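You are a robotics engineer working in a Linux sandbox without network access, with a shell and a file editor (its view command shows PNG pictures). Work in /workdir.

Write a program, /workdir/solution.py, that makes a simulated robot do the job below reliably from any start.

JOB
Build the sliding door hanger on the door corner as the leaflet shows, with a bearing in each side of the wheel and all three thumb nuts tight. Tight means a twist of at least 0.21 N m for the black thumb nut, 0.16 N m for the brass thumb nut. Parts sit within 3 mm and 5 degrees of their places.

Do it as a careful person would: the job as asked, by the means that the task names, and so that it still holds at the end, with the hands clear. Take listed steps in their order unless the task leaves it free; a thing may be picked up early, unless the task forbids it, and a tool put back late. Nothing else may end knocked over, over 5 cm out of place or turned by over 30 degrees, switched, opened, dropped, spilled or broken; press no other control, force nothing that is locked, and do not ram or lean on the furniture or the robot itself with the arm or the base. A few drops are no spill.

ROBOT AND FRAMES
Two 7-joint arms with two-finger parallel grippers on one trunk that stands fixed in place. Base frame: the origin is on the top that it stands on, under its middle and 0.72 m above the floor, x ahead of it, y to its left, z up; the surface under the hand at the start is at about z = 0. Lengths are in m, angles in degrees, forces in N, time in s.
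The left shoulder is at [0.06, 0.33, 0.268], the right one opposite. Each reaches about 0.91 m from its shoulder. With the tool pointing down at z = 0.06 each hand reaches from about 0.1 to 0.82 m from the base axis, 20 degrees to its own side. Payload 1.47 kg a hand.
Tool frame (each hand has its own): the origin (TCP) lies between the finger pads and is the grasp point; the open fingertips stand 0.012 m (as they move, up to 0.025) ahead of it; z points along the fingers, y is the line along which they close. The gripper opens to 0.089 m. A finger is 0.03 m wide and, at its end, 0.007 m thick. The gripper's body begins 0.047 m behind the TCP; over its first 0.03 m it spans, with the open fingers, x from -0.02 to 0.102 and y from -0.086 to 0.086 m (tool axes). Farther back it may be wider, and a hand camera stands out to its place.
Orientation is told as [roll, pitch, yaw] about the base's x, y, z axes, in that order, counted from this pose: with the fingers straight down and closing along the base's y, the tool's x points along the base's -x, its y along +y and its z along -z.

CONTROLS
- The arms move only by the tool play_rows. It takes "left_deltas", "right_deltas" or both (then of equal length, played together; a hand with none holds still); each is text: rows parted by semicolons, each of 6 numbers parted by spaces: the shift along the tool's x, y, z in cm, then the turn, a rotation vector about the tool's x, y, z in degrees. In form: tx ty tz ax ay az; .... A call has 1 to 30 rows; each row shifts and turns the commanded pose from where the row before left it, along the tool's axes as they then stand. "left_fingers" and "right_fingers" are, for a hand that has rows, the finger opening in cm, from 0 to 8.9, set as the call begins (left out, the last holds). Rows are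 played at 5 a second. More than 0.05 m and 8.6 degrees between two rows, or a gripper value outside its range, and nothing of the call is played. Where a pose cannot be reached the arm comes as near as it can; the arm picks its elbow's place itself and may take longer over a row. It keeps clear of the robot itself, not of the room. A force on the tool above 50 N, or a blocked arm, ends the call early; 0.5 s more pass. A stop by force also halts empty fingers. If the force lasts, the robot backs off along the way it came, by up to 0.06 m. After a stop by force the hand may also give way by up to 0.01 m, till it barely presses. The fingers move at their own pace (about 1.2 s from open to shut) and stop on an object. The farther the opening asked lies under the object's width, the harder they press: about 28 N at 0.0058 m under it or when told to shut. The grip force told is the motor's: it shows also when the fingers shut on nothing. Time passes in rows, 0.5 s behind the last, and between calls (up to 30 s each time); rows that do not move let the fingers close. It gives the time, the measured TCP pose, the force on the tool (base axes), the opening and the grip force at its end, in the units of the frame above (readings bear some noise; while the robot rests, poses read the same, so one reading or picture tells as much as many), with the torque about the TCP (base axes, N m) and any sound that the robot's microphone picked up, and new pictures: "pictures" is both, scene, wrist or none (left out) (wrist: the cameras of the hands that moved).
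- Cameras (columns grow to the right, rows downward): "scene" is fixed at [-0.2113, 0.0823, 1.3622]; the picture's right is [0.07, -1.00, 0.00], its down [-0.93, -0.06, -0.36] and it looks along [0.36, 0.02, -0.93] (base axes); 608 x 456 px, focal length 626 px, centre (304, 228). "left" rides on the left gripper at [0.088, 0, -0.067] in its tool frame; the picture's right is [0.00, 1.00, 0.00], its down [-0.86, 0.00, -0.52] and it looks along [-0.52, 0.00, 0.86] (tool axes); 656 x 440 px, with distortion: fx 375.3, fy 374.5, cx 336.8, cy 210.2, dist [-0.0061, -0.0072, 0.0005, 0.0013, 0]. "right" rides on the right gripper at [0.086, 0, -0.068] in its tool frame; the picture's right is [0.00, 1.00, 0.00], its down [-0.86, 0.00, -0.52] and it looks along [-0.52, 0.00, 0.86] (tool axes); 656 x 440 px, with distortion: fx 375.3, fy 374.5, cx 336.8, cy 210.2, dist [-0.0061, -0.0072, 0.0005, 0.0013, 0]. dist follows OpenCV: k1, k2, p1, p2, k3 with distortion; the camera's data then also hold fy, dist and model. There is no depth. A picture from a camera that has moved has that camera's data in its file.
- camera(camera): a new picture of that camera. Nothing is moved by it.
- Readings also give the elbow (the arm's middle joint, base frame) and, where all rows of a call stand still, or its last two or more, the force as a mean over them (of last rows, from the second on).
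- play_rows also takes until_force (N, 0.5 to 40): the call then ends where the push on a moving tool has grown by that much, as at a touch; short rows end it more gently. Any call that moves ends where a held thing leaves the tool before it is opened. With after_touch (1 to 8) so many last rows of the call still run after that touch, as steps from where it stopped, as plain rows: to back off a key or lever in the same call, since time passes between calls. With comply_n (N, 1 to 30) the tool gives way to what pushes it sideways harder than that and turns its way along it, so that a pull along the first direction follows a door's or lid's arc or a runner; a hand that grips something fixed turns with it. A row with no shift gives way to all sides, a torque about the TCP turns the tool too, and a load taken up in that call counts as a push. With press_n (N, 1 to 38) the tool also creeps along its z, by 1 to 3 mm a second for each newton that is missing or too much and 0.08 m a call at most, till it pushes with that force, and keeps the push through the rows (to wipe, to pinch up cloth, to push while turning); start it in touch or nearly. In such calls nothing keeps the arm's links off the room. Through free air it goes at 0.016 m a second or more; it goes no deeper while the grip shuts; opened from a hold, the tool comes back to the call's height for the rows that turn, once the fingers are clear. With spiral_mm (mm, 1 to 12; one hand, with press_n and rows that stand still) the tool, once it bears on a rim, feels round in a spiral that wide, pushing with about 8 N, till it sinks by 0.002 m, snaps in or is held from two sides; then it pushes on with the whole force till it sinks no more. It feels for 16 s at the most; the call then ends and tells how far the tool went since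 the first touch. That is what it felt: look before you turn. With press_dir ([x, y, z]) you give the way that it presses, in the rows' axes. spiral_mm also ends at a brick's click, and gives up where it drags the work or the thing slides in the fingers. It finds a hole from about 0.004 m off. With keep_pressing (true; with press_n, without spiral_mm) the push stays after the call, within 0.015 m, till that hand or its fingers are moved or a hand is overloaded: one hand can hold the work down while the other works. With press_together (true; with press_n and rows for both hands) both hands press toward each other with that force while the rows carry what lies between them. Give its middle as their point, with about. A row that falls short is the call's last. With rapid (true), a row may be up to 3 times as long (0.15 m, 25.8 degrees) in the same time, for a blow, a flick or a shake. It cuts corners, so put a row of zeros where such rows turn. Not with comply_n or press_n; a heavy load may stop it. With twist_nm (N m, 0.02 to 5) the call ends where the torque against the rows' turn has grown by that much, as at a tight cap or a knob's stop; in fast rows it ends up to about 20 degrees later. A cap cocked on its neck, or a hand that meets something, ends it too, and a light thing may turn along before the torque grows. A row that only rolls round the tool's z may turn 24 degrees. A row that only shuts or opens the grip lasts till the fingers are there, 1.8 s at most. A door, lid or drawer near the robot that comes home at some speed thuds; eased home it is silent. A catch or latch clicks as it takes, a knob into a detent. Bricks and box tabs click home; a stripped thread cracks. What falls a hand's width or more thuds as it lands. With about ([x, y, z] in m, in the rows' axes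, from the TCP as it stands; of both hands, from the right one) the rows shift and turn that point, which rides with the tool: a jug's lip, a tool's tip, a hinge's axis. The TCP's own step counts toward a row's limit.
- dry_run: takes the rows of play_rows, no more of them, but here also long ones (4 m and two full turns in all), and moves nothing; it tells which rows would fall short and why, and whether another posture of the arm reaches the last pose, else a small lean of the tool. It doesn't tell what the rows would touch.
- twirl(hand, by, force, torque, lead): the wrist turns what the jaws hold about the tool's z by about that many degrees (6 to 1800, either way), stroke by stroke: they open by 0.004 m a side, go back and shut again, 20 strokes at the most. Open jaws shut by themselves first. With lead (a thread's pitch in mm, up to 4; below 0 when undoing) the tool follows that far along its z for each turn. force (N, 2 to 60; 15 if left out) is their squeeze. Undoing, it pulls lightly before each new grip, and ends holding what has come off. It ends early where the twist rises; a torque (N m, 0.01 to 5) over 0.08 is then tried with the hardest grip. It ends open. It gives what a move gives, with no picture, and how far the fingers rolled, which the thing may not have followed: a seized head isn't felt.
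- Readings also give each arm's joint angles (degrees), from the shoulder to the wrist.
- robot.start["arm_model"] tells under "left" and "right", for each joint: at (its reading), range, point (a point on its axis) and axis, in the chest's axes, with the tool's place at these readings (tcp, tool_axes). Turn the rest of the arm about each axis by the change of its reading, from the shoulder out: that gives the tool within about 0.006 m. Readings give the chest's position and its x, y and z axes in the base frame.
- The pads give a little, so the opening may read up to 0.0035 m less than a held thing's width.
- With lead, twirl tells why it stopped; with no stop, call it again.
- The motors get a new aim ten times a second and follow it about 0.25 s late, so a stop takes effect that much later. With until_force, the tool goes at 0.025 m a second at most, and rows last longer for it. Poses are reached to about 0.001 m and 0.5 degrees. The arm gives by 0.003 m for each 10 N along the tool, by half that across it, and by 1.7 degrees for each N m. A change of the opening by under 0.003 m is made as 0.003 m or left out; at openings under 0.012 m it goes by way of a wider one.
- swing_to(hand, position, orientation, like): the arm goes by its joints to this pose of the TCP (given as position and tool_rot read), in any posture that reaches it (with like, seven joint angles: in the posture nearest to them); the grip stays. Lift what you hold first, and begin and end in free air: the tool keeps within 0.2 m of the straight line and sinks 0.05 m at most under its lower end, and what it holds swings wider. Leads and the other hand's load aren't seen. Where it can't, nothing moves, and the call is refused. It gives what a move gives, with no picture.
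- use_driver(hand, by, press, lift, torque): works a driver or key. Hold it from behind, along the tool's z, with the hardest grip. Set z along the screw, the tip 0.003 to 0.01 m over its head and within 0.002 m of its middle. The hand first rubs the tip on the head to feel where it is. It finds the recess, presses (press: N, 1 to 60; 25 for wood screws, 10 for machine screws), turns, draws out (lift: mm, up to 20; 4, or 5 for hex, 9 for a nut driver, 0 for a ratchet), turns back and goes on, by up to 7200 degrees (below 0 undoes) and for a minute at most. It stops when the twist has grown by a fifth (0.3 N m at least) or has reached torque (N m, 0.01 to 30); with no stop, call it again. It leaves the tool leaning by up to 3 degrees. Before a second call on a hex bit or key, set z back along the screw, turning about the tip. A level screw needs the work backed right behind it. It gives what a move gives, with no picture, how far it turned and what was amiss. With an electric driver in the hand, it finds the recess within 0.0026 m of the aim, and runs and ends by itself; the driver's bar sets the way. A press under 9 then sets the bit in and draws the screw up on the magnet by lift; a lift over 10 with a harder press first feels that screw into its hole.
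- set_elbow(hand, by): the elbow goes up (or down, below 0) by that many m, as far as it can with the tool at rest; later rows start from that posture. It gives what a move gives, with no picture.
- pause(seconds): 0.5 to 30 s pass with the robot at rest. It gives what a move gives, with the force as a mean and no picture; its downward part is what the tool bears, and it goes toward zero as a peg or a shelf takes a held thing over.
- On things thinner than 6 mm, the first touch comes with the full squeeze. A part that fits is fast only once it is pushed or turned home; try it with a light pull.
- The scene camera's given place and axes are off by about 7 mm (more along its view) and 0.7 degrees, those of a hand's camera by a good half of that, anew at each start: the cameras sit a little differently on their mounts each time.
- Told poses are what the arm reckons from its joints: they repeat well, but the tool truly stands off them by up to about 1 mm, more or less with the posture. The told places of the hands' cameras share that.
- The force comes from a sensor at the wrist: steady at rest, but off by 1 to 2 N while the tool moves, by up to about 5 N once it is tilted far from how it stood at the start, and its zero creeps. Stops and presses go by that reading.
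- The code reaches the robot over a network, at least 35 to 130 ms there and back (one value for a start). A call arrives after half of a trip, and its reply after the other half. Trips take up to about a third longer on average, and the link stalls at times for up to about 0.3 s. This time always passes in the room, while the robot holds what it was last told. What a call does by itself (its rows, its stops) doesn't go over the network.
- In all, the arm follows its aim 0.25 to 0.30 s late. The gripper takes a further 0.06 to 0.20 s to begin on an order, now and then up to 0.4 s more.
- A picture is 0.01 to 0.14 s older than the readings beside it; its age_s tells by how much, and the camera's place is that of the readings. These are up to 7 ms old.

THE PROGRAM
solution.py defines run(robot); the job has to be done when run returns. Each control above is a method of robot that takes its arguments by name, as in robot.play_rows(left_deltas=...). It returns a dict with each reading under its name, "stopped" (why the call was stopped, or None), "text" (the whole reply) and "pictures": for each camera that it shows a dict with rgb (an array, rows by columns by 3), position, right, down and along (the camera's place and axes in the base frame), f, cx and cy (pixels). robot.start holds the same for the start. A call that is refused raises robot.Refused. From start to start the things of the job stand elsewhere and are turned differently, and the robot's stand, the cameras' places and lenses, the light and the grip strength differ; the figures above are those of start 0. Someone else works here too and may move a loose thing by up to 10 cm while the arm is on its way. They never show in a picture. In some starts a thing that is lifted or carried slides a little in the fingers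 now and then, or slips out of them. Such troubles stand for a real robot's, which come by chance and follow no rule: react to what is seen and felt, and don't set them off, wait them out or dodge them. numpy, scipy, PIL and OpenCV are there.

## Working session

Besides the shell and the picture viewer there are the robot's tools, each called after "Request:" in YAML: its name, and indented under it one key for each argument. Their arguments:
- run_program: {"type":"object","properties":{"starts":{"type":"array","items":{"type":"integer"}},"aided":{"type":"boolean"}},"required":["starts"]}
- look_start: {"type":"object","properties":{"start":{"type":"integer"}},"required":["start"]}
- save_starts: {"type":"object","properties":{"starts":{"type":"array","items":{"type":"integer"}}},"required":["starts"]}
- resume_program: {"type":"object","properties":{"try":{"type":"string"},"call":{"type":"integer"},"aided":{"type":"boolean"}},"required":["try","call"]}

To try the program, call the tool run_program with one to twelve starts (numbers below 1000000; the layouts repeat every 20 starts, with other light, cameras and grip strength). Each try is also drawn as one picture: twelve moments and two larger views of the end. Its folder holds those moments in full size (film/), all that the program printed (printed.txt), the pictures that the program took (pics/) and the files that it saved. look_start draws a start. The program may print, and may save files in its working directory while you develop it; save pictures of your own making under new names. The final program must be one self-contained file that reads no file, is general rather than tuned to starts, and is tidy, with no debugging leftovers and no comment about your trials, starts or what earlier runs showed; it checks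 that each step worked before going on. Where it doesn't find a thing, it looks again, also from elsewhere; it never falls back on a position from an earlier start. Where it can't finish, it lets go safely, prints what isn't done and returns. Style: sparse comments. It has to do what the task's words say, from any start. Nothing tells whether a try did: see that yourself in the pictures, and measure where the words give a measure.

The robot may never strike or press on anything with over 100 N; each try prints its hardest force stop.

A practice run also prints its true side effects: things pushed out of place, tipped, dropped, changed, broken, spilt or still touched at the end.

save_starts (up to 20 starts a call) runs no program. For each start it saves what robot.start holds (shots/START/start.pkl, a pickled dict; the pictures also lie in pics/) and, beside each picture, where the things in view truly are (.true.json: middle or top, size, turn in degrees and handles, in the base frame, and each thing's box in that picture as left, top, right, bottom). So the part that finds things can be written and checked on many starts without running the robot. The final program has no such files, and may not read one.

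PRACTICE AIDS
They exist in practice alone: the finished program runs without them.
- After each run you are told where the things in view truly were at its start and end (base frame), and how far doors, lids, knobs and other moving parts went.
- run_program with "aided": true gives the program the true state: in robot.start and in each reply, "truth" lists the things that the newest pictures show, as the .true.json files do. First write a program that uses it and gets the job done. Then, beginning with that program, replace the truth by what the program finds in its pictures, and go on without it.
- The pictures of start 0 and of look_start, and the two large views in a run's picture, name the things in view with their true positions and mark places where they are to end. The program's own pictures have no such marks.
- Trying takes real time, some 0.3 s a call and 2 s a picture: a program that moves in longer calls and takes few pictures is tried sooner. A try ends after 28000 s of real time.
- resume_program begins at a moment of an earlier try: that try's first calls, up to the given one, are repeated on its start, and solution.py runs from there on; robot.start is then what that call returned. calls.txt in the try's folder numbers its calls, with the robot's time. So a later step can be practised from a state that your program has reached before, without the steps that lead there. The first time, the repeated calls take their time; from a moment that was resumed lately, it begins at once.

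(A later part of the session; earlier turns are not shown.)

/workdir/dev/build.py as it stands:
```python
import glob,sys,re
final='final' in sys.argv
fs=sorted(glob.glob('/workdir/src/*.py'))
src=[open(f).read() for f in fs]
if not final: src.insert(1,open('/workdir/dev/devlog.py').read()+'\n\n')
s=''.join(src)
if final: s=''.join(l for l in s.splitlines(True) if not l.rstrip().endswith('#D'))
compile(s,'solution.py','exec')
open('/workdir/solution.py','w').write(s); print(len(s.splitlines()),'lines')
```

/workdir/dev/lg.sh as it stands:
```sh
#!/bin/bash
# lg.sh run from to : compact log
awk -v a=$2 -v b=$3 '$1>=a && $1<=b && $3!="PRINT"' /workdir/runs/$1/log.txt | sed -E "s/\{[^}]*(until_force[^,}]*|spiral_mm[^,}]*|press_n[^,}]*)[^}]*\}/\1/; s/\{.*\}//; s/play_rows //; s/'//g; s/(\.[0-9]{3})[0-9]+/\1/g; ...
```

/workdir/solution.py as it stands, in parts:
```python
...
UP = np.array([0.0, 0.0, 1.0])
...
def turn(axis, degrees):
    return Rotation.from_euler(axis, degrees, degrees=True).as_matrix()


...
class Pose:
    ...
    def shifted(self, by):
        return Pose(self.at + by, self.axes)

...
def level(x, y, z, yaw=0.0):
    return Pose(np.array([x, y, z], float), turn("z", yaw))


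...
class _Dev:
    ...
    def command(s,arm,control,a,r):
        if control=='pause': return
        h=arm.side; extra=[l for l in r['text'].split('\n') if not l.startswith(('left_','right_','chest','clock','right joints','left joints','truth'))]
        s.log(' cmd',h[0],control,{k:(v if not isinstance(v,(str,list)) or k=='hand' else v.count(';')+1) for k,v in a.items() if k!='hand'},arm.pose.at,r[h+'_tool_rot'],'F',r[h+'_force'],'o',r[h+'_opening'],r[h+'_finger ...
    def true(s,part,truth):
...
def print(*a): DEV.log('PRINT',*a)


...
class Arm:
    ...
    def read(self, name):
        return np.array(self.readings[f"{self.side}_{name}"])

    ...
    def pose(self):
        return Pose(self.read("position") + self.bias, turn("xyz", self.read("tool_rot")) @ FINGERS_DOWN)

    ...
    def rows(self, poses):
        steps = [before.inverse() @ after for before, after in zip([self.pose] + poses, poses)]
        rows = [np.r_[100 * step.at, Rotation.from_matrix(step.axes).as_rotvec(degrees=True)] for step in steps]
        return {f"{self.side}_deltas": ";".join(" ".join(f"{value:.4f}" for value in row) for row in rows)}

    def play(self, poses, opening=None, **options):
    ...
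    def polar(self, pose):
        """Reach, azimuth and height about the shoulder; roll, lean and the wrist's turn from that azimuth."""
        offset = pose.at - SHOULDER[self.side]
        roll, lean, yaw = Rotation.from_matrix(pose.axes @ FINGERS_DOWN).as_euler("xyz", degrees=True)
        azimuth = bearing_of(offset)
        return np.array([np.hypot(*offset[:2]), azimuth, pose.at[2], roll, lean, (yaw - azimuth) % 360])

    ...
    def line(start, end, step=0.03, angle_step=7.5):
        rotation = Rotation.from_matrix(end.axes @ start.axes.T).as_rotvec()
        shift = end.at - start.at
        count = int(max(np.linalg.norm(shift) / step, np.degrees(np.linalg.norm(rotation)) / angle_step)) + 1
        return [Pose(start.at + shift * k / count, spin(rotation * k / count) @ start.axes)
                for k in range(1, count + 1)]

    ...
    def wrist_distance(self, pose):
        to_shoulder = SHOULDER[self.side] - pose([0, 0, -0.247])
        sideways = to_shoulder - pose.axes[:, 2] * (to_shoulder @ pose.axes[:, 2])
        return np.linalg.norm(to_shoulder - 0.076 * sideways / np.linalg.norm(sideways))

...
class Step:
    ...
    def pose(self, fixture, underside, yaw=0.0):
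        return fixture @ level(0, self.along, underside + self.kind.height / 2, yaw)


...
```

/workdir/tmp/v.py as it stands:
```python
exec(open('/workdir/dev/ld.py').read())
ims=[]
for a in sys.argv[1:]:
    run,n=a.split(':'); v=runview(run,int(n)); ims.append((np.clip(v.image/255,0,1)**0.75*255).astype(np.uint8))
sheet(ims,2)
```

```bash
cd /workdir; dev/lg.sh 040_start269 262 352 0 210 | grep -v "^[0-9]* [0-9]* dry" | cut -c1-210 | head -70; grep " dry " runs/040_start269/log.txt | awk '$1>=256 && $1<=352' | cut -c1-200 | awk 'NR%5==0' | head -20
```

```text
262 475 cmd l until_force: 3 [0.350 0.070 0.088] [-0.3 -0.1 -179.9] F [-0.6 -0.2 0.3] o 0.025 27.0 j [-1 -2 43 144 2 38 41] 
262 475 entry black washer 0 under -0.007 off [-0.000 -0.000]
263 478 cmd l until_force: 4 [0.350 0.069 0.083] [-0.3 -0.1 -179.8] F [0.1 0.1 0.6] o 0.025 26.9 j [-1 0 43 144 0 36 42] STOP  9 : the force on the tool changed by as much as was asked; the commanded pose now l
263 478 lower black washer short 0.000 off [0.000 -0.000]
264 479 cmd l [0.350 0.069 0.083] [-0.3 -0.1 -179.8] F [0.2 -0.1 0.2] o 0.035 0.000 j [-1 0 43 144 0 36 42] 
265 481 cmd l [0.350 0.070 0.158] [-0.2 0.1 -179.9] F [0.0 -0.2 0.0] o 0.035 0.000 j [1 -13 40 140 10 51 34] 
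266 481 seated black washer v266 score 0.41 moved [-0.3 -0.5 0.9] tilt 0.0 
266 481 DONE 9 black washer real 902
274 488 cmd l [0.387 0.559 0.249] [0.4 -0.1 -145.0] F [-0.2 -0.2 0.3] o 0.035 0.000 j [-31 -14 -4 128 -1 66 1] 
275 489 cmd l swing_to [0.387 0.559 0.250] [0.3 -0.1 -145.0] F [-0.3 0.1 0.2] o 0.035 0.100 j [-31 -14 -4 128 -1 66 1] 
275 489 SETBACK black thumb nut no hand could grip it where it lay
276 491 cmd l [0.387 0.559 0.249] [-0.1 0.2 -145.0] F [-0.2 -0.1 0.1] o 0.035 0.100 j [-31 -14 -4 128 -1 66 1] 
277 492 cmd l swing_to [0.387 0.559 0.250] [-0.1 0.3 -145.0] F [-0.1 -0.3 0.2] o 0.035 0.100 j [-31 -14 -4 128 -1 66 1] 
278 492 grasp black thumb nut [0.166 0.143 0.006] right 255 0 0.000 0.042 cost 38.8 [0 0]
279 499 cmd r [0.166 0.144 0.118] [0.1 -0.1 -105.1] F [0.1 0.0 0.3] o 0.041 0.200 j [30 17 50 122 -18 48 15] 
280 499 confirm black thumb nut v280 score 0.70 moved [0.9 -0.7 -0.1] tilt 0.0 
281 500 cmd r [0.166 0.142 0.063] [-0.1 0.1 -105.1] F [0.4 0.1 0.1] o 0.041 0.200 j [34 24 44 124 -25 41 20] 
282 500 confirm black thumb nut v282 score 0.71 moved [-0.2 -0.2 -0.1] tilt 0.0 
283 502 cmd r [0.166 0.142 0.043] [-0.1 0.1 -105.2] F [0.4 0.2 0.1] o 0.041 0.100 j [36 26 42 124 -28 39 22] 
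284 505 cmd r until_force: 4 [0.167 0.142 0.028] [-0.1 0.0 -104.7] F [-0.1 -0.3 0.6] o 0.041 0.000 j [37 29 40 124 -30 37 23] 
285 507 cmd r [0.167 0.142 0.028] [-0.1 0.0 -104.7] F [-0.1 -0.2 0.4] o 0.027 27.7 j [37 29 40 124 -30 37 23] 
286 509 cmd r [0.166 0.142 0.086] [-0.1 0.0 -104.6] F [0.7 -0.2 -0.8] o 0.027 27.4 j [32 21 47 123 -22 44 17] 
287 509 held black thumb nut v287 score 0.61 moved [-0.5 -0.1 0.0] tilt 0.1 
288 513 cmd r [0.350 -0.010 0.116] [0.3 0.1 -179.7] F [0.1 0.4 -0.4] o 0.027 27.8 j [15 3 33 134 -2 44 50] 
289 513 held black thumb nut v289 score 0.69 moved [-0.1 -0.0 -0.0] tilt 0.2 
290 517 cmd r [0.350 -0.010 0.104] [0.3 0.0 -179.7] F [0.1 0.1 -0.4] o 0.027 27.4 j [16 4 32 135 -4 42 50] 
291 520 cmd r until_force: 3 [0.350 -0.010 0.096] [0.2 0.0 -179.7] F [0.3 -0.2 0.2] o 0.027 27.5 j [16 6 32 135 -5 40 51] STOP  13 : the force on the tool changed by as much as was asked; the commanded pose now
291 520 entry black thumb nut 0 under -0.004 off [-0.000 -0.000]
292 572 cmd r twirl [0.350 -0.010 0.092] [0.5 0.4 99.9] F [0.3 0.2 0.4] o 0.041 0.000 j [29 6 19 135 -3 40 130] fingers rolled: 800.0 | strokes: 6
292 572 twirl black thumb nut off [-0.000 -0.000 0.002] None
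293 573 cmd r [0.350 -0.009 0.094] [-0.2 0.0 99.9] F [-0.1 -0.1 0.3] o 0.041 0.000 j [29 5 19 135 -3 40 130] 
294 634 cmd r twirl [0.350 -0.010 0.090] [0.4 0.3 -160.1] F [-0.2 0.0 -0.1] o 0.041 0.100 j [25 6 23 136 -4 39 31] fingers rolled: 800.0 | strokes: 6
294 634 twirl black thumb nut off [-0.000 -0.000 0.000] None
295 635 cmd r [0.350 -0.010 0.091] [0.2 -0.1 -160.1] F [0.2 0.1 0.1] o 0.041 0.000 j [25 6 23 135 -4 40 31] 
296 684 cmd r twirl [0.350 -0.009 0.088] [0.5 0.1 -118.4] F [0.0 0.2 0.6] o 0.041 0.100 j [23 6 25 136 -5 38 -10] STOP fingers rolled: 532.0 | strokes: 6 | stopped: the twist at the wrist rose to the torque ask
296 684 twirl black thumb nut off [-0.000 0.000 -0.001] the twist at the wrist rose to the torque asked for
297 685 cmd r [0.350 -0.010 0.088] [0.5 0.2 -82.2] F [0.2 -0.2 0.0] o 0.041 0.100 j [20 6 27 136 -5 38 -46] 
298 686 cmd r [0.350 -0.010 0.089] [-0.1 -0.2 -82.3] F [0.3 0.0 -0.2] o 0.041 0.100 j [20 6 27 135 -5 39 -46] 
299 691 cmd r [0.350 -0.009 0.089] [0.0 -0.1 -96.8] F [-0.2 0.1 0.2] o 0.027 28.4 j [22 6 26 135 -4 39 -32] STOP  12 : the torque grew by the amount asked; the commanded pose is now the measured one
299 691 twist black thumb nut 0.310 True 215.4  12 : the torque grew by the amount asked; the commanded pose is now the measured one
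300 692 cmd r [0.350 -0.009 0.089] [0.0 -0.1 -96.8] F [-0.2 -0.2 0.0] o 0.041 0.000 j [22 6 26 135 -4 39 -32] 
301 693 cmd r [0.350 -0.009 0.089] [0.0 -0.1 -96.8] F [0.2 -0.3 -0.2] o 0.051 0.100 j [22 6 26 135 -4 39 -32] 
302 695 cmd r [0.350 -0.009 0.165] [0.0 -0.1 -96.8] F [0.1 -0.1 0.2] o 0.051 0.000 j [21 -3 27 131 2 52 -36] 
303 695 seated black thumb nut v303 score 0.32 moved [-0.1 -0.2 -0.5] tilt 0.0 
303 695 DONE 10 black thumb nut real 1337
304 700 cmd r [0.389 -0.559 0.249] [0.1 0.1 145.1] F [0.5 0.6 0.2] o 0.051 0.000 j [-22 -14 -12 128 -3 66 3] 
305 701 cmd r swing_to [0.388 -0.559 0.250] [0.1 0.1 145.1] F [0.1 0.1 -0.2] o 0.051 0.100 j [-34 -14 -1 128 0 66 0] 
313 705 cmd l [0.387 0.559 0.250] [-0.1 0.2 -145.0] F [-0.1 -0.1 -0.1] o 0.035 0.100 j [-31 -14 -4 128 -1 66 1] 
314 706 cmd l swing_to [0.387 0.559 0.250] [-0.1 0.2 -145.0] F [-0.2 -0.2 0.2] o 0.035 0.000 j [-31 -14 -4 128 -1 66 1] 
314 706 SETBACK black thumb nut no hand could grip it where it lay
322 710 cmd l [0.387 0.559 0.250] [0.3 -0.1 -145.0] F [-0.3 -0.1 0.1] o 0.035 0.100 j [-31 -14 -4 128 -1 66 1] 
323 710 cmd l swing_to [0.387 0.559 0.250] [0.3 -0.1 -145.0] F [-0.5 -0.1 0.3] o 0.035 0.200 j [-31 -14 -4 128 -1 66 1] 
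323 710 SETBACK black thumb nut no hand could grip it where it lay
331 714 cmd l [0.387 0.559 0.250] [-0.1 0.2 -145.0] F [-0.3 0.0 0.0] o 0.035 0.000 j [-31 -14 -4 128 -1 66 1] 
332 715 cmd l swing_to [0.387 0.559 0.250] [-0.1 0.2 -145.0] F [0.1 0.0 -0.3] o 0.035 0.100 j [-31 -14 -4 128 -1 66 1] 
332 715 SETBACK black thumb nut no hand could grip it where it lay
333 721 cmd l [0.274 0.376 0.250] [-0.1 0.1 92.1] F [-0.1 0.4 -0.5] o 0.089 0.100 j [-2 -55 -7 154 -6 80 -93] 
335 723 cmd l [0.274 0.376 0.250] [-0.3 -0.2 -167.9] F [-0.3 -0.1 0.4] o 0.089 0.100 j [-31 -56 14 154 11 81 -12] 
337 725 cmd l [0.274 0.376 0.250] [0.0 -0.3 -68.0] F [-0.2 0.1 0.1] o 0.089 0.100 j [-60 -66 31 152 29 90 66] 
338 725 stock [(black thumb nut [0.154 0.35 0.006] 0 0.83)]
339 725 grasp black thumb nut [0.153 0.349 0.006] left 190 -30 0.000 0.042 cost 132.0 [0 0]
340 732 cmd l [0.201 0.357 0.107] [0.6 -30.2 -170.4] F [-0.2 0.2 0.1] o 0.041 0.000 j [-34 -30 25 164 10 75 -11] 
341 732 confirm black thumb nut v341 score 0.80 moved [0.6 0.1 -0.0] tilt 0.0 
342 733 cmd l [0.176 0.353 0.062] [0.0 -30.1 -170.1] F [-0.6 -0.1 0.3] o 0.041 0.100 j [-33 -28 26 171 12 65 -10] 
343 733 confirm black thumb nut v343 score 0.73 moved [-0.6 -0.1 0.1] tilt 0.0 
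344 735 cmd l [0.167 0.352 0.044] [-0.4 -29.9 -169.6] F [0.1 0.4 0.1] o 0.041 0.000 j [-34 -26 29 174 13 60 -10] 
345 740 cmd l until_force: 4 [0.158 0.350 0.028] [-0.2 -30.0 -170.3] F [-0.7 -0.3 1.2] o 0.041 0.300 j [-34 -22 29 176 13 55 -10] STOP  21 : the force on the tool changed by as much as was asked; the commanded 
346 741 cmd l [0.158 0.350 0.029] [-0.3 -30.0 -170.2] F [-0.6 0.1 0.2] o 0.041 0.100 j [-34 -23 29 176 13 56 -10] 
347 743 cmd l [0.158 0.350 0.029] [-0.3 -30.0 -170.2] F [-0.5 0.1 0.2] o 0.028 27.8 j [-34 -23 29 176 13 56 -10] 
348 745 cmd l [0.159 0.350 0.034] [-0.3 -30.0 -170.2] F [-0.4 0.0 -0.5] o 0.028 27.3 j [-34 -24 29 176 13 57 -10] left hand out of reach approached as far as the arm can: row 4 (row 4: the arm would meet the ro
271 481 dry left [0.1581 0.3491 0.0375] [0.0000 -30.0 159.0] left hand would fall short: row 16, 17 (row 16: the arm would meet the robot's body; short by 0.008 m and 0.0 
307 701 dry left [0.1579 0.3514 0.0375] [0.0000 -30.0 187.7] left hand would fall short: row 15 (row 15: the arm would meet the robot's body; short by 0.006 m and 0.0 degr
312 701 dry left [0.1571 0.3528 0.0375] [0.0000 -30.0 206.8] left hand would fall short: row 13, 14, 15 (row 13: the arm would meet the robot's body; short by 0.01 m and 0
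319 706 dry left [0.1581 0.3491 0.0375] [0.0000 -30.0 159.0] left hand would fall short: row 16, 17 (row 16: the arm would meet the robot's body; short by 0.01 m and 0.0 d
326 710 dry left [0.1581 0.3499 0.0375] [0.0000 -30.0 168.5] left hand would fall short: row 15 (row 15: the arm would meet the robot's body; short by 0.023 m and 0.0 degr
339 725 dry left [0.1576 0.3504 0.0375] [0.0000 -30.0 178.2] every row is in reach
```

```bash
cd /workdir; awk '$1>=348 && $1<=353' runs/040_start269/log.txt | cut -c1-420; for d in runs/*start{109,129,149,169,189,209}; do [ -f $d/log.txt ] && echo "== $d" && grep -E "grasp black thumb|SETBACK black thumb" $d/log.txt | cut -c1-140 | head -6; done 2>/dev/null
```

```text
348 745  cmd l play_rows {'left_deltas': 8} [0.1590 0.3505 0.0347] [-0.3, -30.0, -170.2] F [-0.4, 0.0, -0.5] o 0.0282 27.3 j [-34, -24, 29, 176, 13, 57, -10]  left hand out of reach, approached as far as the arm can: row 4 (row 4: the arm would meet the robot's body; short by 0.01 m and 0.0 degrees)
348 745 PRINT black thumb nut: the left hand fell short of its aim
348 745 SETBACK black thumb nut the left hand fell short of its aim
349 746  cmd l play_rows {'left_deltas': 5} [0.1602 0.3514 0.0354] [-0.3, -30.0, -170.2] F [-0.1, 0.2, -0.7] o 0.0282 27.1 j [-34, -24, 29, 175, 13, 58, -11]  left hand out of reach, approached as far as the arm can: row 1 (row 1: the arm would meet the robot's body; short by 0.024 m and 0.0 degrees)
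350 746 dry left [0.3513 0.4587 0.1159] [0.0000 -30.0 176.2] left hand would fall short: row 1, 2, 3 (row 1: the arm would meet the robot's body; short by 0.023 m and 0.0 
351 746 dry left [0.3419 0.4751 0.1159] [0.0000 -30.0 192.8] left hand would fall short: row 1, 2, 3 (row 1: the arm would meet the robot's body; short by 0.023 m and 0.0 
352 746 dry left [0.3546 0.4400 0.1159] [0.0000 -30.0 159.5] left hand would fall short: row 1, 2, 3 (row 1: the arm would meet the robot's body; short by 0.023 m and 0.0 
353 746 dry left [0.3219 0.5151 0.1159] [0.0000 -30.0 184.7] left hand would fall short: row 1, 2, 3 (row 1: the arm would meet the robot's body; short by 0.023 m and 0.0 
== runs/018_start129
276 480 grasp black thumb nut [0.1657 0.1438 0.0061] right 260 0 0.0420 cost 39.0 [0, 0]
1007 1462 SETBACK black thumb nut it does not get tight
1409 1929 grasp black thumb nut [0.1534 0.3503 0.0065] left 190 -30 0.0420 cost 111.5 [0, 0]
1417 1941 SETBACK black thumb nut the left hand fell short of its aim
1418 1942 SETBACK black thumb nut the left hand fell short of its aim
1419 1943 SETBACK black thumb nut the left hand fell short of its aim
== runs/021_start149
== runs/022_start149
== runs/024_start149
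== runs/025_start149
== runs/030_start169
== runs/032_start169
== runs/033_start189
271 489 SETBACK black thumb nut no hand could grip it where it lay
274 497 grasp black thumb nut [0.1658 0.1433 0.0060] right 260 0 0.0000 0.0420 cost 38.8 [0, 0]
355 789 grasp black thumb nut [0.1539 0.3498 0.0061] left 190 -30 0.0000 0.0420 cost 131.7 [0, 0]
372 852 grasp black thumb nut [0.3006 0.4400 0.0060] left 200 0 0.0000 0.0420 cost 7.5 [0, 0]
== runs/035_start209
695 1248 grasp black thumb nut [0.1533 0.3496 0.0057] left 190 -30 0.0000 0.0420 cost 132.8 [0, 0]
704 1267 SETBACK black thumb nut the left hand fell short of its aim
713 1282 grasp black thumb nut [0.2999 0.4396 0.0060] left 205 0 0.0000 0.0420 cost 7.5 [0, 0]
726 1301 SETBACK black thumb nut let go for practice
736 1317 grasp black thumb nut [0.1657 0.1431 0.0057] right 255 0 0.0000 0.0420 cost 38.6 [0, 0]
763 1392 grasp black thumb nut [0.2798 0.3817 0.0060] left 100 -25 0.0000 0.0420 cost 169.3 [0, 0]
```

```bash
cd /workdir; dev/lg.sh 040_start270 70 240 0 200 | grep -v "^[0-9]* [0-9]* dry" | cut -c1-200 | awk 'NR<=45 || NR>95' | head -90; grep -E "SETBACK|grasp axle" runs/040_start270/log.txt | cut -c1-130 | tail -22
```

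```text
70 120 grasp axle bolt [0.490 -0.027 0.029] right 355 0 0.000 0.024 cost 28.1 [0 0]
71 130 cmd r [0.465 -0.053 0.149] [-0.1 0.2 -56.3] F [-0.1 -0.6 0.0] o 0.024 0.100 j [-16 15 53 119 -15 53 -79] 
72 132 cmd r [0.491 -0.027 0.145] [-0.1 -0.3 -5.1] F [-0.1 0.1 0.0] o 0.024 0.000 j [-16 26 57 110 -27 57 -121] 
73 132 confirm axle bolt v73 score 0.59 moved [-0.3 -0.6 -0.1] tilt 0.0 
74 134 cmd r [0.490 -0.028 0.108] [-0.1 -0.3 -5.1] F [0.1 -0.3 0.1] o 0.024 0.100 j [-13 30 54 112 -30 53 -119] 
75 134 confirm axle bolt v75 score 0.61 moved [0.0 -0.0 -0.0] tilt 0.0 
76 136 cmd r [0.490 -0.028 0.090] [0.3 0.0 -5.1] F [-0.1 0.0 0.2] o 0.024 0.100 j [-12 32 52 113 -32 51 -118] 
77 141 cmd r until_force: 4 [0.491 -0.028 0.054] [0.3 0.0 -5.1] F [0.0 -0.2 0.0] o 0.024 0.000 j [-10 35 48 113 -36 47 -116] 
78 143 cmd r [0.491 -0.028 0.054] [0.3 0.0 -4.6] F [0.4 -0.5 0.3] o 0.009 18.4 j [-10 36 48 113 -36 47 -116] 
79 145 cmd r [0.490 -0.028 0.112] [0.3 0.0 -4.6] F [-0.2 -0.1 -0.3] o 0.009 18.4 j [-14 29 54 112 -29 53 -120] 
80 145 held axle bolt v80 score 0.40 moved [-1.0 0.0 -0.0] tilt 0.3 
81 151 cmd r [0.348 -0.224 0.089] [0.1 -0.1 -154.3] F [0.1 -0.1 -0.4] o 0.009 18.4 j [-29 -26 53 158 31 42 -29] 
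82 151 held axle bolt v82 score 0.50 moved [-0.1 0.0 0.0] tilt 0.2 
83 155 cmd r [0.350 -0.225 0.077] [0.1 -0.1 -156.8] F [0.3 0.1 -0.2] o 0.009 18.4 j [-32 -24 56 159 32 39 -26] 
84 157 cmd r until_force: 3 [0.351 -0.225 0.072] [0.1 -0.1 -156.8] F [-0.2 -0.2 0.2] o 0.009 18.4 j [-32 -22 57 159 31 38 -26] STOP  9 : the force on the tool changed by as much as was asked; the comm
84 157 entry axle bolt 0 under -0.001 off [0.001 0.000]
85 159 cmd r until_force: 5 [0.351 -0.225 0.072] [0.1 -0.1 -156.8] F [-0.2 -0.5 0.2] o 0.009 18.5 j [-32 -22 57 159 31 38 -26] STOP  4 : the force on the tool changed by as much as was asked; the comm
85 159 entry axle bolt 0 under -0.001 off [0.001 0.000]
86 176 cmd r spiral_mm: 3 [0.350 -0.226 0.068] [-0.5 0.3 -157.1] F [0.9 6.6 4.4] o 0.009 18.9 j [-31 -21 55 160 31 36 -26] the right tool went since the first touch: [-0.002 -0.002 -0.004]
87 177 cmd r [0.349 -0.226 0.068] [-0.2 0.0 -157.3] F [0.4 2.0 2.5] o 0.009 19.1 j [-31 -21 56 160 30 36 -25] 
88 178 cmd r [0.348 -0.226 0.068] [0.0 -0.1 -157.3] F [0.5 0.3 1.7] o 0.009 18.5 j [-31 -21 56 160 30 36 -25] 
89 179 cmd r [0.347 -0.226 0.069] [0.0 -0.2 -157.2] F [0.2 -0.3 -0.1] o 0.009 18.3 j [-31 -21 56 160 30 37 -25] 
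89 179 spiral axle bolt under -0.004 off [-0.002 -0.001]
89 179 lower axle bolt short 0.000 off [-0.002 -0.001]
90 181 cmd r [0.348 -0.226 0.069] [0.0 -0.2 -157.2] F [0.2 -0.2 0.2] o 0.019 0.000 j [-31 -21 56 160 30 37 -25] 
91 183 cmd r [0.348 -0.226 0.144] [0.0 -0.1 -157.2] F [0.1 -0.3 0.5] o 0.019 0.000 j [-25 -35 45 155 29 56 -26] 
92 183 seated axle bolt v92 score 0.21 moved [0.5 -0.5 -0.6] tilt 0.0 
93 186 cmd r [0.349 -0.225 0.134] [0.0 -0.3 -179.9] F [-0.1 0.0 0.5] o 0.059 0.100 j [-30 -36 50 155 33 55 -7] 
94 186 seated axle bolt v94 score 0.21 moved [0.4 -0.5 -1.3] tilt 0.0 
95 189 cmd r [0.349 -0.225 0.134] [0.2 -0.1 -120.1] F [0.0 0.0 0.1] o 0.059 0.100 j [-18 -30 39 156 24 51 -59] 
96 189 seated axle bolt v96 score 0.24 moved [-0.5 0.5 0.4] tilt 0.0 
97 194 cmd r [0.349 -0.225 0.134] [0.0 0.2 129.8] F [0.1 0.1 0.3] o 0.059 0.100 j [-39 -44 58 154 42 61 36] 
98 194 seated axle bolt v98 score 0.24 moved [-0.6 -0.8 -1.3] tilt 0.0 
98 194 SETBACK axle bolt it is not seen at its place
99 194 seated axle bolt v99 score 0.25 moved [-0.6 -0.8 -1.4] tilt 0.0 
100 197 cmd r [0.349 -0.225 0.134] [-0.1 -0.1 -179.9] F [0.0 0.1 0.2] o 0.059 0.100 j [-30 -36 50 155 34 55 -7] 
101 197 seated axle bolt v101 score 0.20 moved [0.3 -0.3 -1.2] tilt 0.0 
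102 200 cmd r [0.349 -0.225 0.135] [-0.1 0.0 -120.1] F [0.2 0.1 -0.3] o 0.059 0.100 j [-19 -30 40 156 25 52 -59] 
103 200 seated axle bolt v103 score 0.22 moved [-0.5 0.6 -0.8] tilt 0.0 
104 205 cmd r [0.349 -0.225 0.136] [0.0 0.2 130.2] F [0.1 0.0 0.2] o 0.059 0.000 j [-39 -44 58 154 42 61 36] 
105 205 seated axle bolt v105 score 0.24 moved [-0.7 -0.7 -1.3] tilt 0.0 
105 205 SETBACK axle bolt it is not seen at its place
106 208 cmd r [0.349 -0.225 0.250] [0.0 0.0 99.7] F [0.2 -0.2 0.2] o 0.088 0.100 j [-44 -54 47 140 36 84 64] 
108 210 cmd r [0.349 -0.226 0.249] [-0.1 0.0 -160.0] F [0.2 -0.3 0.2] o 0.088 0.100 j [-20 -40 32 142 21 74 -21] 
110 212 cmd r [0.349 -0.226 0.249] [-0.1 0.2 -60.3] F [0.1 -0.1 0.0] o 0.088 0.100 j [2 -34 14 143 9 71 -108] 
193 390 cmd r [0.339 -0.109 0.300] [0.1 -0.1 -6.7] F [0.0 -0.5 0.4] o 0.088 0.100 j [53 -25 -12 128 -5 76 -130] 
195 392 cmd r [0.339 -0.109 0.300] [0.0 -0.2 -96.9] F [-0.3 0.4 0.1] o 0.088 0.100 j [36 -24 2 128 1 76 -46] 
197 394 cmd r [0.339 -0.109 0.300] [0.0 -0.3 173.4] F [0.2 -0.2 0.6] o 0.088 0.100 j [22 -24 13 128 6 76 39] 
199 396 cmd r [0.339 -0.109 0.300] [0.0 -0.2 82.9] F [0.1 0.1 0.5] o 0.088 0.000 j [5 -28 27 128 13 77 123] 
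201 402 cmd r [0.470 -0.079 0.300] [0.0 0.1 -148.3] F [0.3 0.0 0.3] o 0.088 0.100 j [14 0 18 105 0 75 0] 
203 405 cmd r [0.229 -0.130 0.299] [-0.2 0.0 -160.4] F [0.1 -0.2 0.3] o 0.088 0.100 j [22 -47 19 141 14 84 14] 
205 406 cmd r [0.230 -0.130 0.299] [0.0 -0.2 -80.1] F [-0.1 -0.1 0.1] o 0.088 0.000 j [44 -43 4 141 2 82 -53] 
207 412 cmd r [0.385 -0.560 0.249] [0.0 0.0 144.9] F [0.3 0.4 0.4] o 0.088 0.100 j [-8 -16 -24 128 -7 66 6] 
208 413 cmd r swing_to [0.387 -0.559 0.250] [0.0 0.0 144.9] F [0.2 -0.1 0.4] o 0.088 0.100 j [-34 -14 -1 128 0 66 0] 
209 419 cmd l [0.319 0.420 0.300] [-0.2 -0.2 64.3] F [-0.1 -1.2 0.1] o 0.088 0.000 j [-1 -42 -13 140 -9 82 -125] 
211 421 cmd l [0.320 0.419 0.299] [0.1 -0.5 153.9] F [-0.3 -1.2 0.0] o 0.088 0.100 j [-25 -40 4 140 3 81 -48] 
213 423 cmd l [0.319 0.420 0.299] [0.0 -0.4 -115.6] F [-0.2 -1.3 -0.2] o 0.088 0.100 j [-49 -44 21 139 15 84 29] 
215 425 cmd l [0.319 0.419 0.300] [0.2 -0.6 -26.1] F [-0.3 -1.5 0.2] o 0.088 0.100 j [-74 -55 35 138 29 91 102] 
217 428 cmd l [0.339 0.110 0.300] [0.2 -0.3 -83.2] F [-0.4 -1.4 0.1] o 0.088 0.100 j [-45 -58 53 125 43 96 93] 
219 430 cmd l [0.339 0.110 0.301] [-0.1 -0.6 -173.4] F [-0.4 -1.3 0.1] o 0.088 0.000 j [-26 -40 48 126 28 85 17] 
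221 432 cmd l [0.339 0.110 0.301] [-0.1 -0.4 96.7] F [-0.4 -1.0 0.4] o 0.088 0.000 j [-5 -30 34 128 16 79 -61] 
223 434 cmd l [0.338 0.110 0.301] [-0.1 -0.3 7.2] F [-0.3 -1.2 -0.1] o 0.088 0.200 j [15 -26 19 128 8 76 -142] 
225 440 cmd l [0.470 0.079 0.300] [0.1 0.0 148.5] F [-0.3 -1.2 0.2] o 0.088 0.100 j [-4 0 36 105 0 75 0] 
227 443 cmd l [0.229 0.130 0.299] [-0.3 -0.1 100.4] F [0.0 -1.5 0.2] o 0.088 0.100 j [15 -49 23 141 17 86 -50] 
229 445 cmd l [0.229 0.129 0.298] [-0.5 -0.1 -179.7] F [-0.2 -1.3 0.5] o 0.088 0.000 j [-8 -58 36 139 29 94 15] 
230 445 stock [(brass washer [0.31 0.135 0.024] 0 0.84) (black thumb nut [0.553 0.193 0.006] 0 0.8) (brass thumb nut [0.367 0.206 0.018] 0 0.78) (black thumb nut [0.189 0.069 0.005] 0 0.76) (wheel [0.
231 445 grasp axle bolt [0.372 -0.214 0.021] left 19.0 50 0.000 0.024 cost 160.8 [0 0]
232 483 cmd l [0.425 -0.160 0.125] [-0.3 50.0 18.7] F [-0.1 -1.7 0.7] o 0.023 0.100 j [23 62 32 54 16 93 -119] 
233 484 cmd l [0.441 -0.179 0.109] [0.3 50.1 19.3] F [-0.5 -1.2 0.2] o 0.023 0.100 j [31 79 34 25 12 104 -115] left hand out of reach approached as far as the arm can: row 3 (row 3: the arm is stretch
233 484 SETBACK axle bolt the left hand fell short of its aim
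234 485 cmd l [0.442 -0.178 0.110] [0.2 50.1 19.3] F [-0.1 -1.2 0.3] o 0.023 0.100 j [31 78 34 25 12 104 -115] left hand out of reach approached as far as the arm can: row 1 (row 1: the arm is stretch
235 492 cmd l [0.462 0.489 0.233] [0.1 7.7 -174.9] F [-0.3 -1.2 0.5] o 0.023 0.000 j [-27 -13 4 131 4 54 -20] 
236 494 cmd l [0.387 0.558 0.250] [0.0 -0.2 -144.9] F [-0.5 -1.1 0.6] o 0.023 0.100 j [-35 -14 0 128 0 66 0] 
237 495 cmd l swing_to [0.388 0.559 0.250] [0.0 -0.2 -144.9] F [-0.7 -1.1 0.5] o 0.023 0.100 j [-35 -14 0 128 0 66 0] 
238 495 grasp axle bolt [0.372 -0.214 0.021] left 19.0 50 0.000 0.024 cost 160.8 [0 0]
239 502 cmd l [0.491 -0.065 0.156] [0.2 43.5 42.9] F [-0.3 -1.4 0.4] o 0.023 0.100 j [9 39 26 84 26 74 -117] 
240 504 cmd l [0.440 -0.180 0.115] [-0.6 50.2 18.4] F [-0.7 -1.2 0.2] o 0.023 0.200 j [33 80 30 20 15 106 -115] left hand out of reach approached as far as the arm can: row 7 (row 7: the arm is stretc
240 504 SETBACK axle bolt the left hand fell short of its aim
70 120 grasp axle bolt [0.4909 -0.0275 0.0293] right 355 0 0.0000 0.0240 cost 28.1 [0, 0]
98 194 SETBACK axle bolt it is not seen at its place
105 205 SETBACK axle bolt it is not seen at its place
156 310 SETBACK axle bolt no hand could grip it where it lay
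231 445 grasp axle bolt [0.3729 -0.2145 0.0218] left 19.0 50 0.0000 0.0240 cost 160.8 [0, 0]
233 484 SETBACK axle bolt the left hand fell short of its aim
238 495 grasp axle bolt [0.3729 -0.2145 0.0218] left 19.0 50 0.0000 0.0240 cost 160.8 [0, 0]
240 504 SETBACK axle bolt the left hand fell short of its aim
245 515 grasp axle bolt [0.3729 -0.2145 0.0218] left 19.0 50 0.0000 0.0240 cost 160.8 [0, 0]
247 525 SETBACK axle bolt the left hand fell short of its aim
252 536 grasp axle bolt [0.3729 -0.2145 0.0218] left 19.0 50 0.0000 0.0240 cost 160.8 [0, 0]
254 546 SETBACK axle bolt the left hand fell short of its aim
259 556 grasp axle bolt [0.3729 -0.2145 0.0218] left 19.0 50 0.0000 0.0240 cost 160.8 [0, 0]
261 566 SETBACK axle bolt the left hand fell short of its aim
266 577 grasp axle bolt [0.3729 -0.2145 0.0218] left 19.0 50 0.0000 0.0240 cost 160.8 [0, 0]
268 586 SETBACK axle bolt the left hand fell short of its aim
276 600 grasp axle bolt [0.3729 -0.2145 0.0218] right 199.0 0 0.0000 0.0240 cost 197.5 [0, 1]
320 666 grasp axle bolt [0.3827 -0.3994 0.0073] right 180.4 -30 0.0000 0.0240 cost 120.3 [0, 0]
339 739 grasp axle bolt [0.4805 -0.4204 0.0305] right 170 0 0.0000 0.0240 cost 7.5 [0, 0]
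```

```bash
cd /workdir; cat dev/resume.py; cat tmp/b4.py | head -30; cat tmp/c2.py; dev/lg.sh 035_start209 701 708 1 220
```

```text
# resume.py run done [body.py] : dev build that goes on from a saved state; prints the call to resume at
import sys,pickle,subprocess,base64,zlib
run,done=sys.argv[1],int(sys.argv[2])
subprocess.run(['python','/workdir/dev/build.py'])
raw=open('/workdir/runs/%s/state%02d.pkl'%(run,done),'rb').read()
body=open(sys.argv[3]).read() if len(sys.argv)>3 else '''
def run(robot):
    finish(restore(robot,0,0))
'''
open('/workdir/solution.py','a').write('\nimport base64,zlib\nSTATE=pickle.loads(zlib.decompress(base64.b64decode(%r)))\n'%base64.b64encode(zlib.compress(raw))+open('/workdir/dev/resume_head.py').read()+'\n'+body)
print('resume at call',pickle.loads(raw)['n'])
def run(robot):
    job=restore(robot,0,0)
    kind=STEPS[len(job.done)].kind
    job.loose=[p for p in job.loose if p.kind is not kind]
    job.last_place=job.arm.pose.at*[1,1,0]
    job.at_post=True
    finish(job,1)
exec(open('/workdir/dev/ld.py').read())
ims=[]
for a in sys.argv[1:]:
    run,n=a.split(':'); n=int(n); v=runview(run,n); tag,nm,s,o=pickle.load(open('/workdir/runs/%s/f%04d.pkl'%(run,n),'rb')); k=KN[nm]; o=Pose(*o)
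    new=sight(v,Part(k,o,1))
    ims+=[crop(v,k,o,260,'%s old %.2f'%(a[-7:],support([v],k.edges,o)[0])),crop(v,k,new.pose,260,'new %.2f'%new.score)]
sheet(ims,6)
701 1261 cmd l until_force: 4 [0.155 0.349 0.028] [-0.1 -30.0 -169.9] F [0.2 1.3 0.7] o 0.041 0.000 j [-25 -22 18 177 8 55 -6] STOP  21 : the force on the tool changed by as much as was asked; the commanded pose now lies
702 1262 cmd l [0.155 0.349 0.028] [-0.1 -30.0 -169.9] F [0.4 1.3 0.4] o 0.041 0.000 j [-25 -22 18 177 8 55 -6] 
703 1264 cmd l [0.156 0.349 0.029] [-0.1 -30.1 -169.9] F [0.0 1.2 4.1] o 0.027 21.9 j [-25 -22 18 176 8 55 -6] 
704 1267 cmd l [0.181 0.353 0.072] [-0.1 -30.0 -169.9] F [0.3 1.3 -0.8] o 0.027 21.9 j [-19 -27 10 170 4 66 -4] 
704 1267 SETBACK black thumb nut the left hand fell short of its aim
705 1268 cmd l [0.216 0.360 0.135] [-0.1 -30.0 -169.9] F [0.5 1.2 -0.6] o 0.027 21.9 j [-19 -29 9 159 3 80 -4] 
706 1268 dry left [0.350 0.458 0.116] [0.000 -30.1 176.2] every row is in reach
707 1272 cmd l [0.304 0.441 0.040] [0.1 -30.0 -160.1] F [0.7 1.4 -0.8] o 0.027 21.7 j [-26 7 3 143 -2 60 -2] 
708 1275 cmd l until_force: 3 [0.303 0.440 0.029] [0.1 -30.0 -160.1] F [0.3 1.4 0.2] o 0.027 21.6 j [-26 9 3 144 -2 57 -1] STOP  14 : the force on the tool changed by as much as was asked; the commanded pose now lies on 
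```

```bash
cd /workdir; sed -n '345,352p' runs/040_start269/calls.txt | cut -c1-200; python dev/build.py final; cat >> solution.py <<'E'

def run(robot):
    R = dict(robot.start)
    arm = Arm(robot, "left", R)
    print(arm.pose.at, arm.read("joint angles"), arm.read("elbow"), arm.wrist_distance(arm.pose))
    def dry(tag, poses):
        t = robot.dry_run(**arm.rows(poses))["text"]
        print(tag, t[:260].replace("\n", " "))
    out = turn("z", arm.polar(arm.pose)[1])[:, 0]
    side = np.cross(UP, out)
    for step in (0.03, 0.004):
        for tag, d in (("out", out), ("up", UP), ("down", -UP * 0.15), ("fingers", -arm.pose.axes[:, 2]), ("out+up", (out + UP) * 0.7), ("out+.3up", out + 0.3 * UP), ("side", side), ("-side", -side)):
            dry(f"{tag} {step}", arm.line(arm.pose, arm.pose.shifted(0.04 * d), step))
    for by in (0.03, -0.03):
        try:
            r = robot.set_elbow(hand="left", by=by); R.update(r); print("elbow", by, r["text"][:200].replace("\n", " "), arm.read("joint angles"))
        except robot.Refused as e: print("refused", e)
        dry("fingers", arm.line(arm.pose, arm.pose @ level(0, 0, -0.04), 0.01))
    arm.play(arm.line(arm.pose, arm.pose.shifted(0.03 * out + 0.005 * UP), 0.01)); print(arm.pose.at, arm.read("joint angles"), R["text"][:200])
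    dry("up", arm.line(arm.pose, arm.pose.shifted(0.1 * UP), 0.02))
    dry("fingers", arm.line(arm.pose, arm.pose @ level(0, 0, -0.1), 0.02))
E
python tmp/v.py 040_start270:92 040_start270:94 040_start270:96 040_start270:98 040_start270:80 040_start270:82
```

```text
345 740.2 s play_rows
346 741.2 s play_rows
347 743.4 s play_rows
348 744.8 s play_rows
349 745.6 s play_rows
350 746.3 s dry_run
351 746.5 s dry_run
352 746.8 s dry_run
1762 lines
```

Request:
resume_program:
  try: "040_start269"
  call: 349

```text
start 269: the program ran to its end; ended at 752 s after 24 calls; force stops 0; side effects: hg nut1 is still touched; picture: runs/041_start269/film.png
truly, at the start (base frame, m): axle bolt middle [0.099, -0.221, 0.03], turned -177.0 degrees; ball bearing middle [0.508, -0.111, 0.004], turned 70.0 degrees; ball bearing middle [0.365, -0.274, 0.004], turned -5.0 degrees; grooved wheel middle [0.316, -0.393, 0.011], turned -106.0 degrees; steel spacer middle [0.49, -0.277, 0.005], turned -30.0 degrees; hanger strap middle [0.213, -0.064, 0.021], turned -84.0 degrees; black washer middle [0.298, 0.331, 0.024], turned -88.0 degrees; black washer middle [0.3, 0.271, 0.024], turned -88.0 degrees; brass washer middle [0.302, 0.211, 0.024], turned -88.0 degrees; black thumb nut middle [0.166, 0.143, 0.006], turned -172.0 degrees; brass thumb nut middle [0.486, 0.307, 0.006], turned 75.0 degrees; leaflet middle [0.651, 0.002, 0.133], turned -91.0 degrees; strap rest middle [0.213, -0.064, 0.009], turned -84.0 degrees; washer board middle [0.34, 0.272, 0.014], turned -88.0 degrees
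truly, at the end (base frame, m): axle bolt middle [0.35, -0.125, 0.044], turned 150.0 degrees; ball bearing middle [0.35, -0.125, 0.038], turned -5.0 degrees; grooved wheel middle [0.35, -0.125, 0.031], turned -90.0 degrees; hanger strap middle [0.35, -0.028, 0.056], turned -90.0 degrees; black washer middle [0.35, -0.011, 0.059], turned -88.0 degrees; black washer middle [0.35, 0.07, 0.06], turned -75.0 degrees; brass washer middle [0.35, -0.125, 0.06], turned -74.0 degrees; black thumb nut middle [0.35, -0.01, 0.067], turned 100.0 degrees; black thumb nut middle [0.184, 0.356, 0.017], turned -23.0 degrees; brass thumb nut middle [0.486, 0.307, 0.006], turned 75.0 degrees; washer board middle [0.34, 0.272, 0.014], turned -88.0 degrees; spring clamp middle [0.702, -0.489, 0.012], turned -83.0 degrees; strap rest middle [0.213, -0.064, 0.009], turned -84.0 degrees
 reach
up 0.03 left hand would fall short: row 1, 2 (row 1: the arm would meet the robot's body; short by 0.02 m and 0.0 degrees; no clear posture reaches the last pose from here)
down 0.03 every row is in reach
fingers 0.03 left hand would fall short: row 1, 2 (row 1: the arm would meet the robot's body; short by 0.02 m and 0.0 degrees; another posture of the arm reaches the last pose)
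out+up 0.03 every row is in reach
out+.3up 0.03 every row is in reach
side 0.03 left hand would fall short: row 1, 2 (row 1: the arm would meet the robot's body; short by 0.02 m and 0.0 degrees; another posture of the arm reaches the last pose)
-side 0.03 every row is in reach
out 0.004 every row is in reach
up 0.004 left hand would fall short: row 1, 2, 3, 4, 5, 6, 7, 8, 9, 10, 11 (row 1: the arm would meet the robot's body; short by 0.004 m and 0.0 degrees; no clear posture reaches the last pose from here)
down 0.004 every row is in reach
fingers 0.004 left hand would fall short: row 2, 3, 4, 5, 6, 7, 8, 9, 10, 11 (row 2: the arm would meet the robot's body; short by 0.004 m and 0.0 degrees; another posture of the arm reaches the last pose)
out+up 0.004 every row is in reach
out+.3up 0.004 every row is in reach
side 0.004 left hand would fall short: row 1, 2, 3, 4, 5, 6, 7, 8, 9, 10 (row 1: the arm would meet the robot's body; short by 0.004 m and 0.0 degrees; another posture of the arm reaches the last pose)
-side 0.004 every row is in reach
elbow 0.03 clock: 748.2 left_position: [0.1604, 0.3511, 0.0353] left_tool_rot: [-0.3, -29.9, -170.2] left_force: [-0.2, -0.1, -0.9] left_torque: [0.01, -0.02, 0.0] left_opening: 0.0282 left_finger_force: 27.4 le [-28.2 -23.5  22.  175.6   9.7  57.   -8. ]
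fingers left hand would fall short: row 1, 2, 3, 4, 5 (row 1: the arm would meet the robot's body; short by 0.007 m and 0.0 degrees; another posture of the arm reaches the last pose)
elbow -0.03 clock: 750.3 left_position: [0.1602, 0.3507, 0.0357] left_tool_rot: [-0.4, -30.0, -170.3] left_force: [-0.3, 0.4, -0.6] left_torque: [-0.04, -0.05, 0.03] left_opening: 0.0282 left_finger_force: 26.8 l [ 33.3 -32.9 -55.6 174.2 -30.6  63.2  22.6]
fingers every row is in reach
[0.1895 0.3569 0.0402] [ 39.2 -26.8 -58.  168.8 -25.9  61.3  19.8] clock: 751.8
left_position: [0.1895, 0.3569, 0.0402]
left_tool_rot: [-0.3, -30.0, -170.2]
left_force: [-0.4, -0.1, -0.4]
left_torque: [0.02, -0.08, 0.0]
left_opening: 0.0282
left_finger_force: 27.7
le
up every row is in reach
fingers every row is in reach
```

```bash
cd /workdir; head -2 runs/041_start269/printed.txt | cut -c1-200; grep " dry " runs/040_start269/log.txt | awk '$1>=267 && $1<=339' | cut -c1-150 | head -15
```

```text
[0.1606 0.3512 0.0353] [-33.7 -24.4  28.9 175.4  13.1  57.5 -10.6] [0.0079 0.265  0.554 ] 0.161575144757237
out 0.03 every row is in reach
267 481 dry left [0.1581 0.3507 0.0375] [0.0000 -30.0 178.1] left hand would fall short: row 18 (row 18: the arm would meet the robot's body; short by
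268 481 dry left [0.1579 0.3514 0.0375] [0.0000 -30.0 187.7] left hand would fall short: row 18 (row 18: the arm would meet the robot's body; short by
269 481 dry left [0.1581 0.3499 0.0375] [0.0000 -30.0 168.5] left hand would fall short: row 17 (row 17: the arm would meet the robot's body; short by
270 481 dry left [0.1575 0.3521 0.0375] [0.0000 -30.0 197.2] left hand would fall short: row 18 (row 18: the arm would meet the robot's body; short by
271 481 dry left [0.1581 0.3491 0.0375] [0.0000 -30.0 159.0] left hand would fall short: row 16, 17 (row 16: the arm would meet the robot's body; shor
272 481 dry left [0.1581 0.3536 0.0374] [0.0000 -34.0 206.5] left hand would fall short: row 18 (row 18: the arm would meet the robot's body; short by
273 481 dry left [0.1571 0.3528 0.0375] [0.0000 -30.0 206.8] left hand would fall short: row 18, 19, 20 (row 18: the arm would meet the robot's body; 
278 492 dry right [0.1660 0.1436 0.0370] [0.0000 0.0000 177.6] every row is in reach
306 701 dry left [0.1581 0.3507 0.0375] [0.0000 -30.0 178.1] left hand would fall short: row 16 (row 16: the arm would meet the robot's body; short by
307 701 dry left [0.1579 0.3514 0.0375] [0.0000 -30.0 187.7] left hand would fall short: row 15 (row 15: the arm would meet the robot's body; short by
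308 701 dry left [0.1581 0.3499 0.0375] [0.0000 -30.0 168.5] left hand would fall short: row 15 (row 15: the arm would meet the robot's body; short by
309 701 dry left [0.1575 0.3521 0.0375] [0.0000 -30.0 197.2] left hand would fall short: row 14 (row 14: the arm would meet the robot's body; short by
310 701 dry left [0.1581 0.3491 0.0375] [0.0000 -30.0 159.0] left hand would fall short: row 16, 17 (row 16: the arm would meet the robot's body; shor
311 701 dry left [0.1581 0.3536 0.0374] [0.0000 -34.0 206.5] left hand would fall short: row 13 (row 13: the arm would meet the robot's body; short by
312 701 dry left [0.1571 0.3528 0.0375] [0.0000 -30.0 206.8] left hand would fall short: row 13, 14, 15 (row 13: the arm would meet the robot's body; 
```

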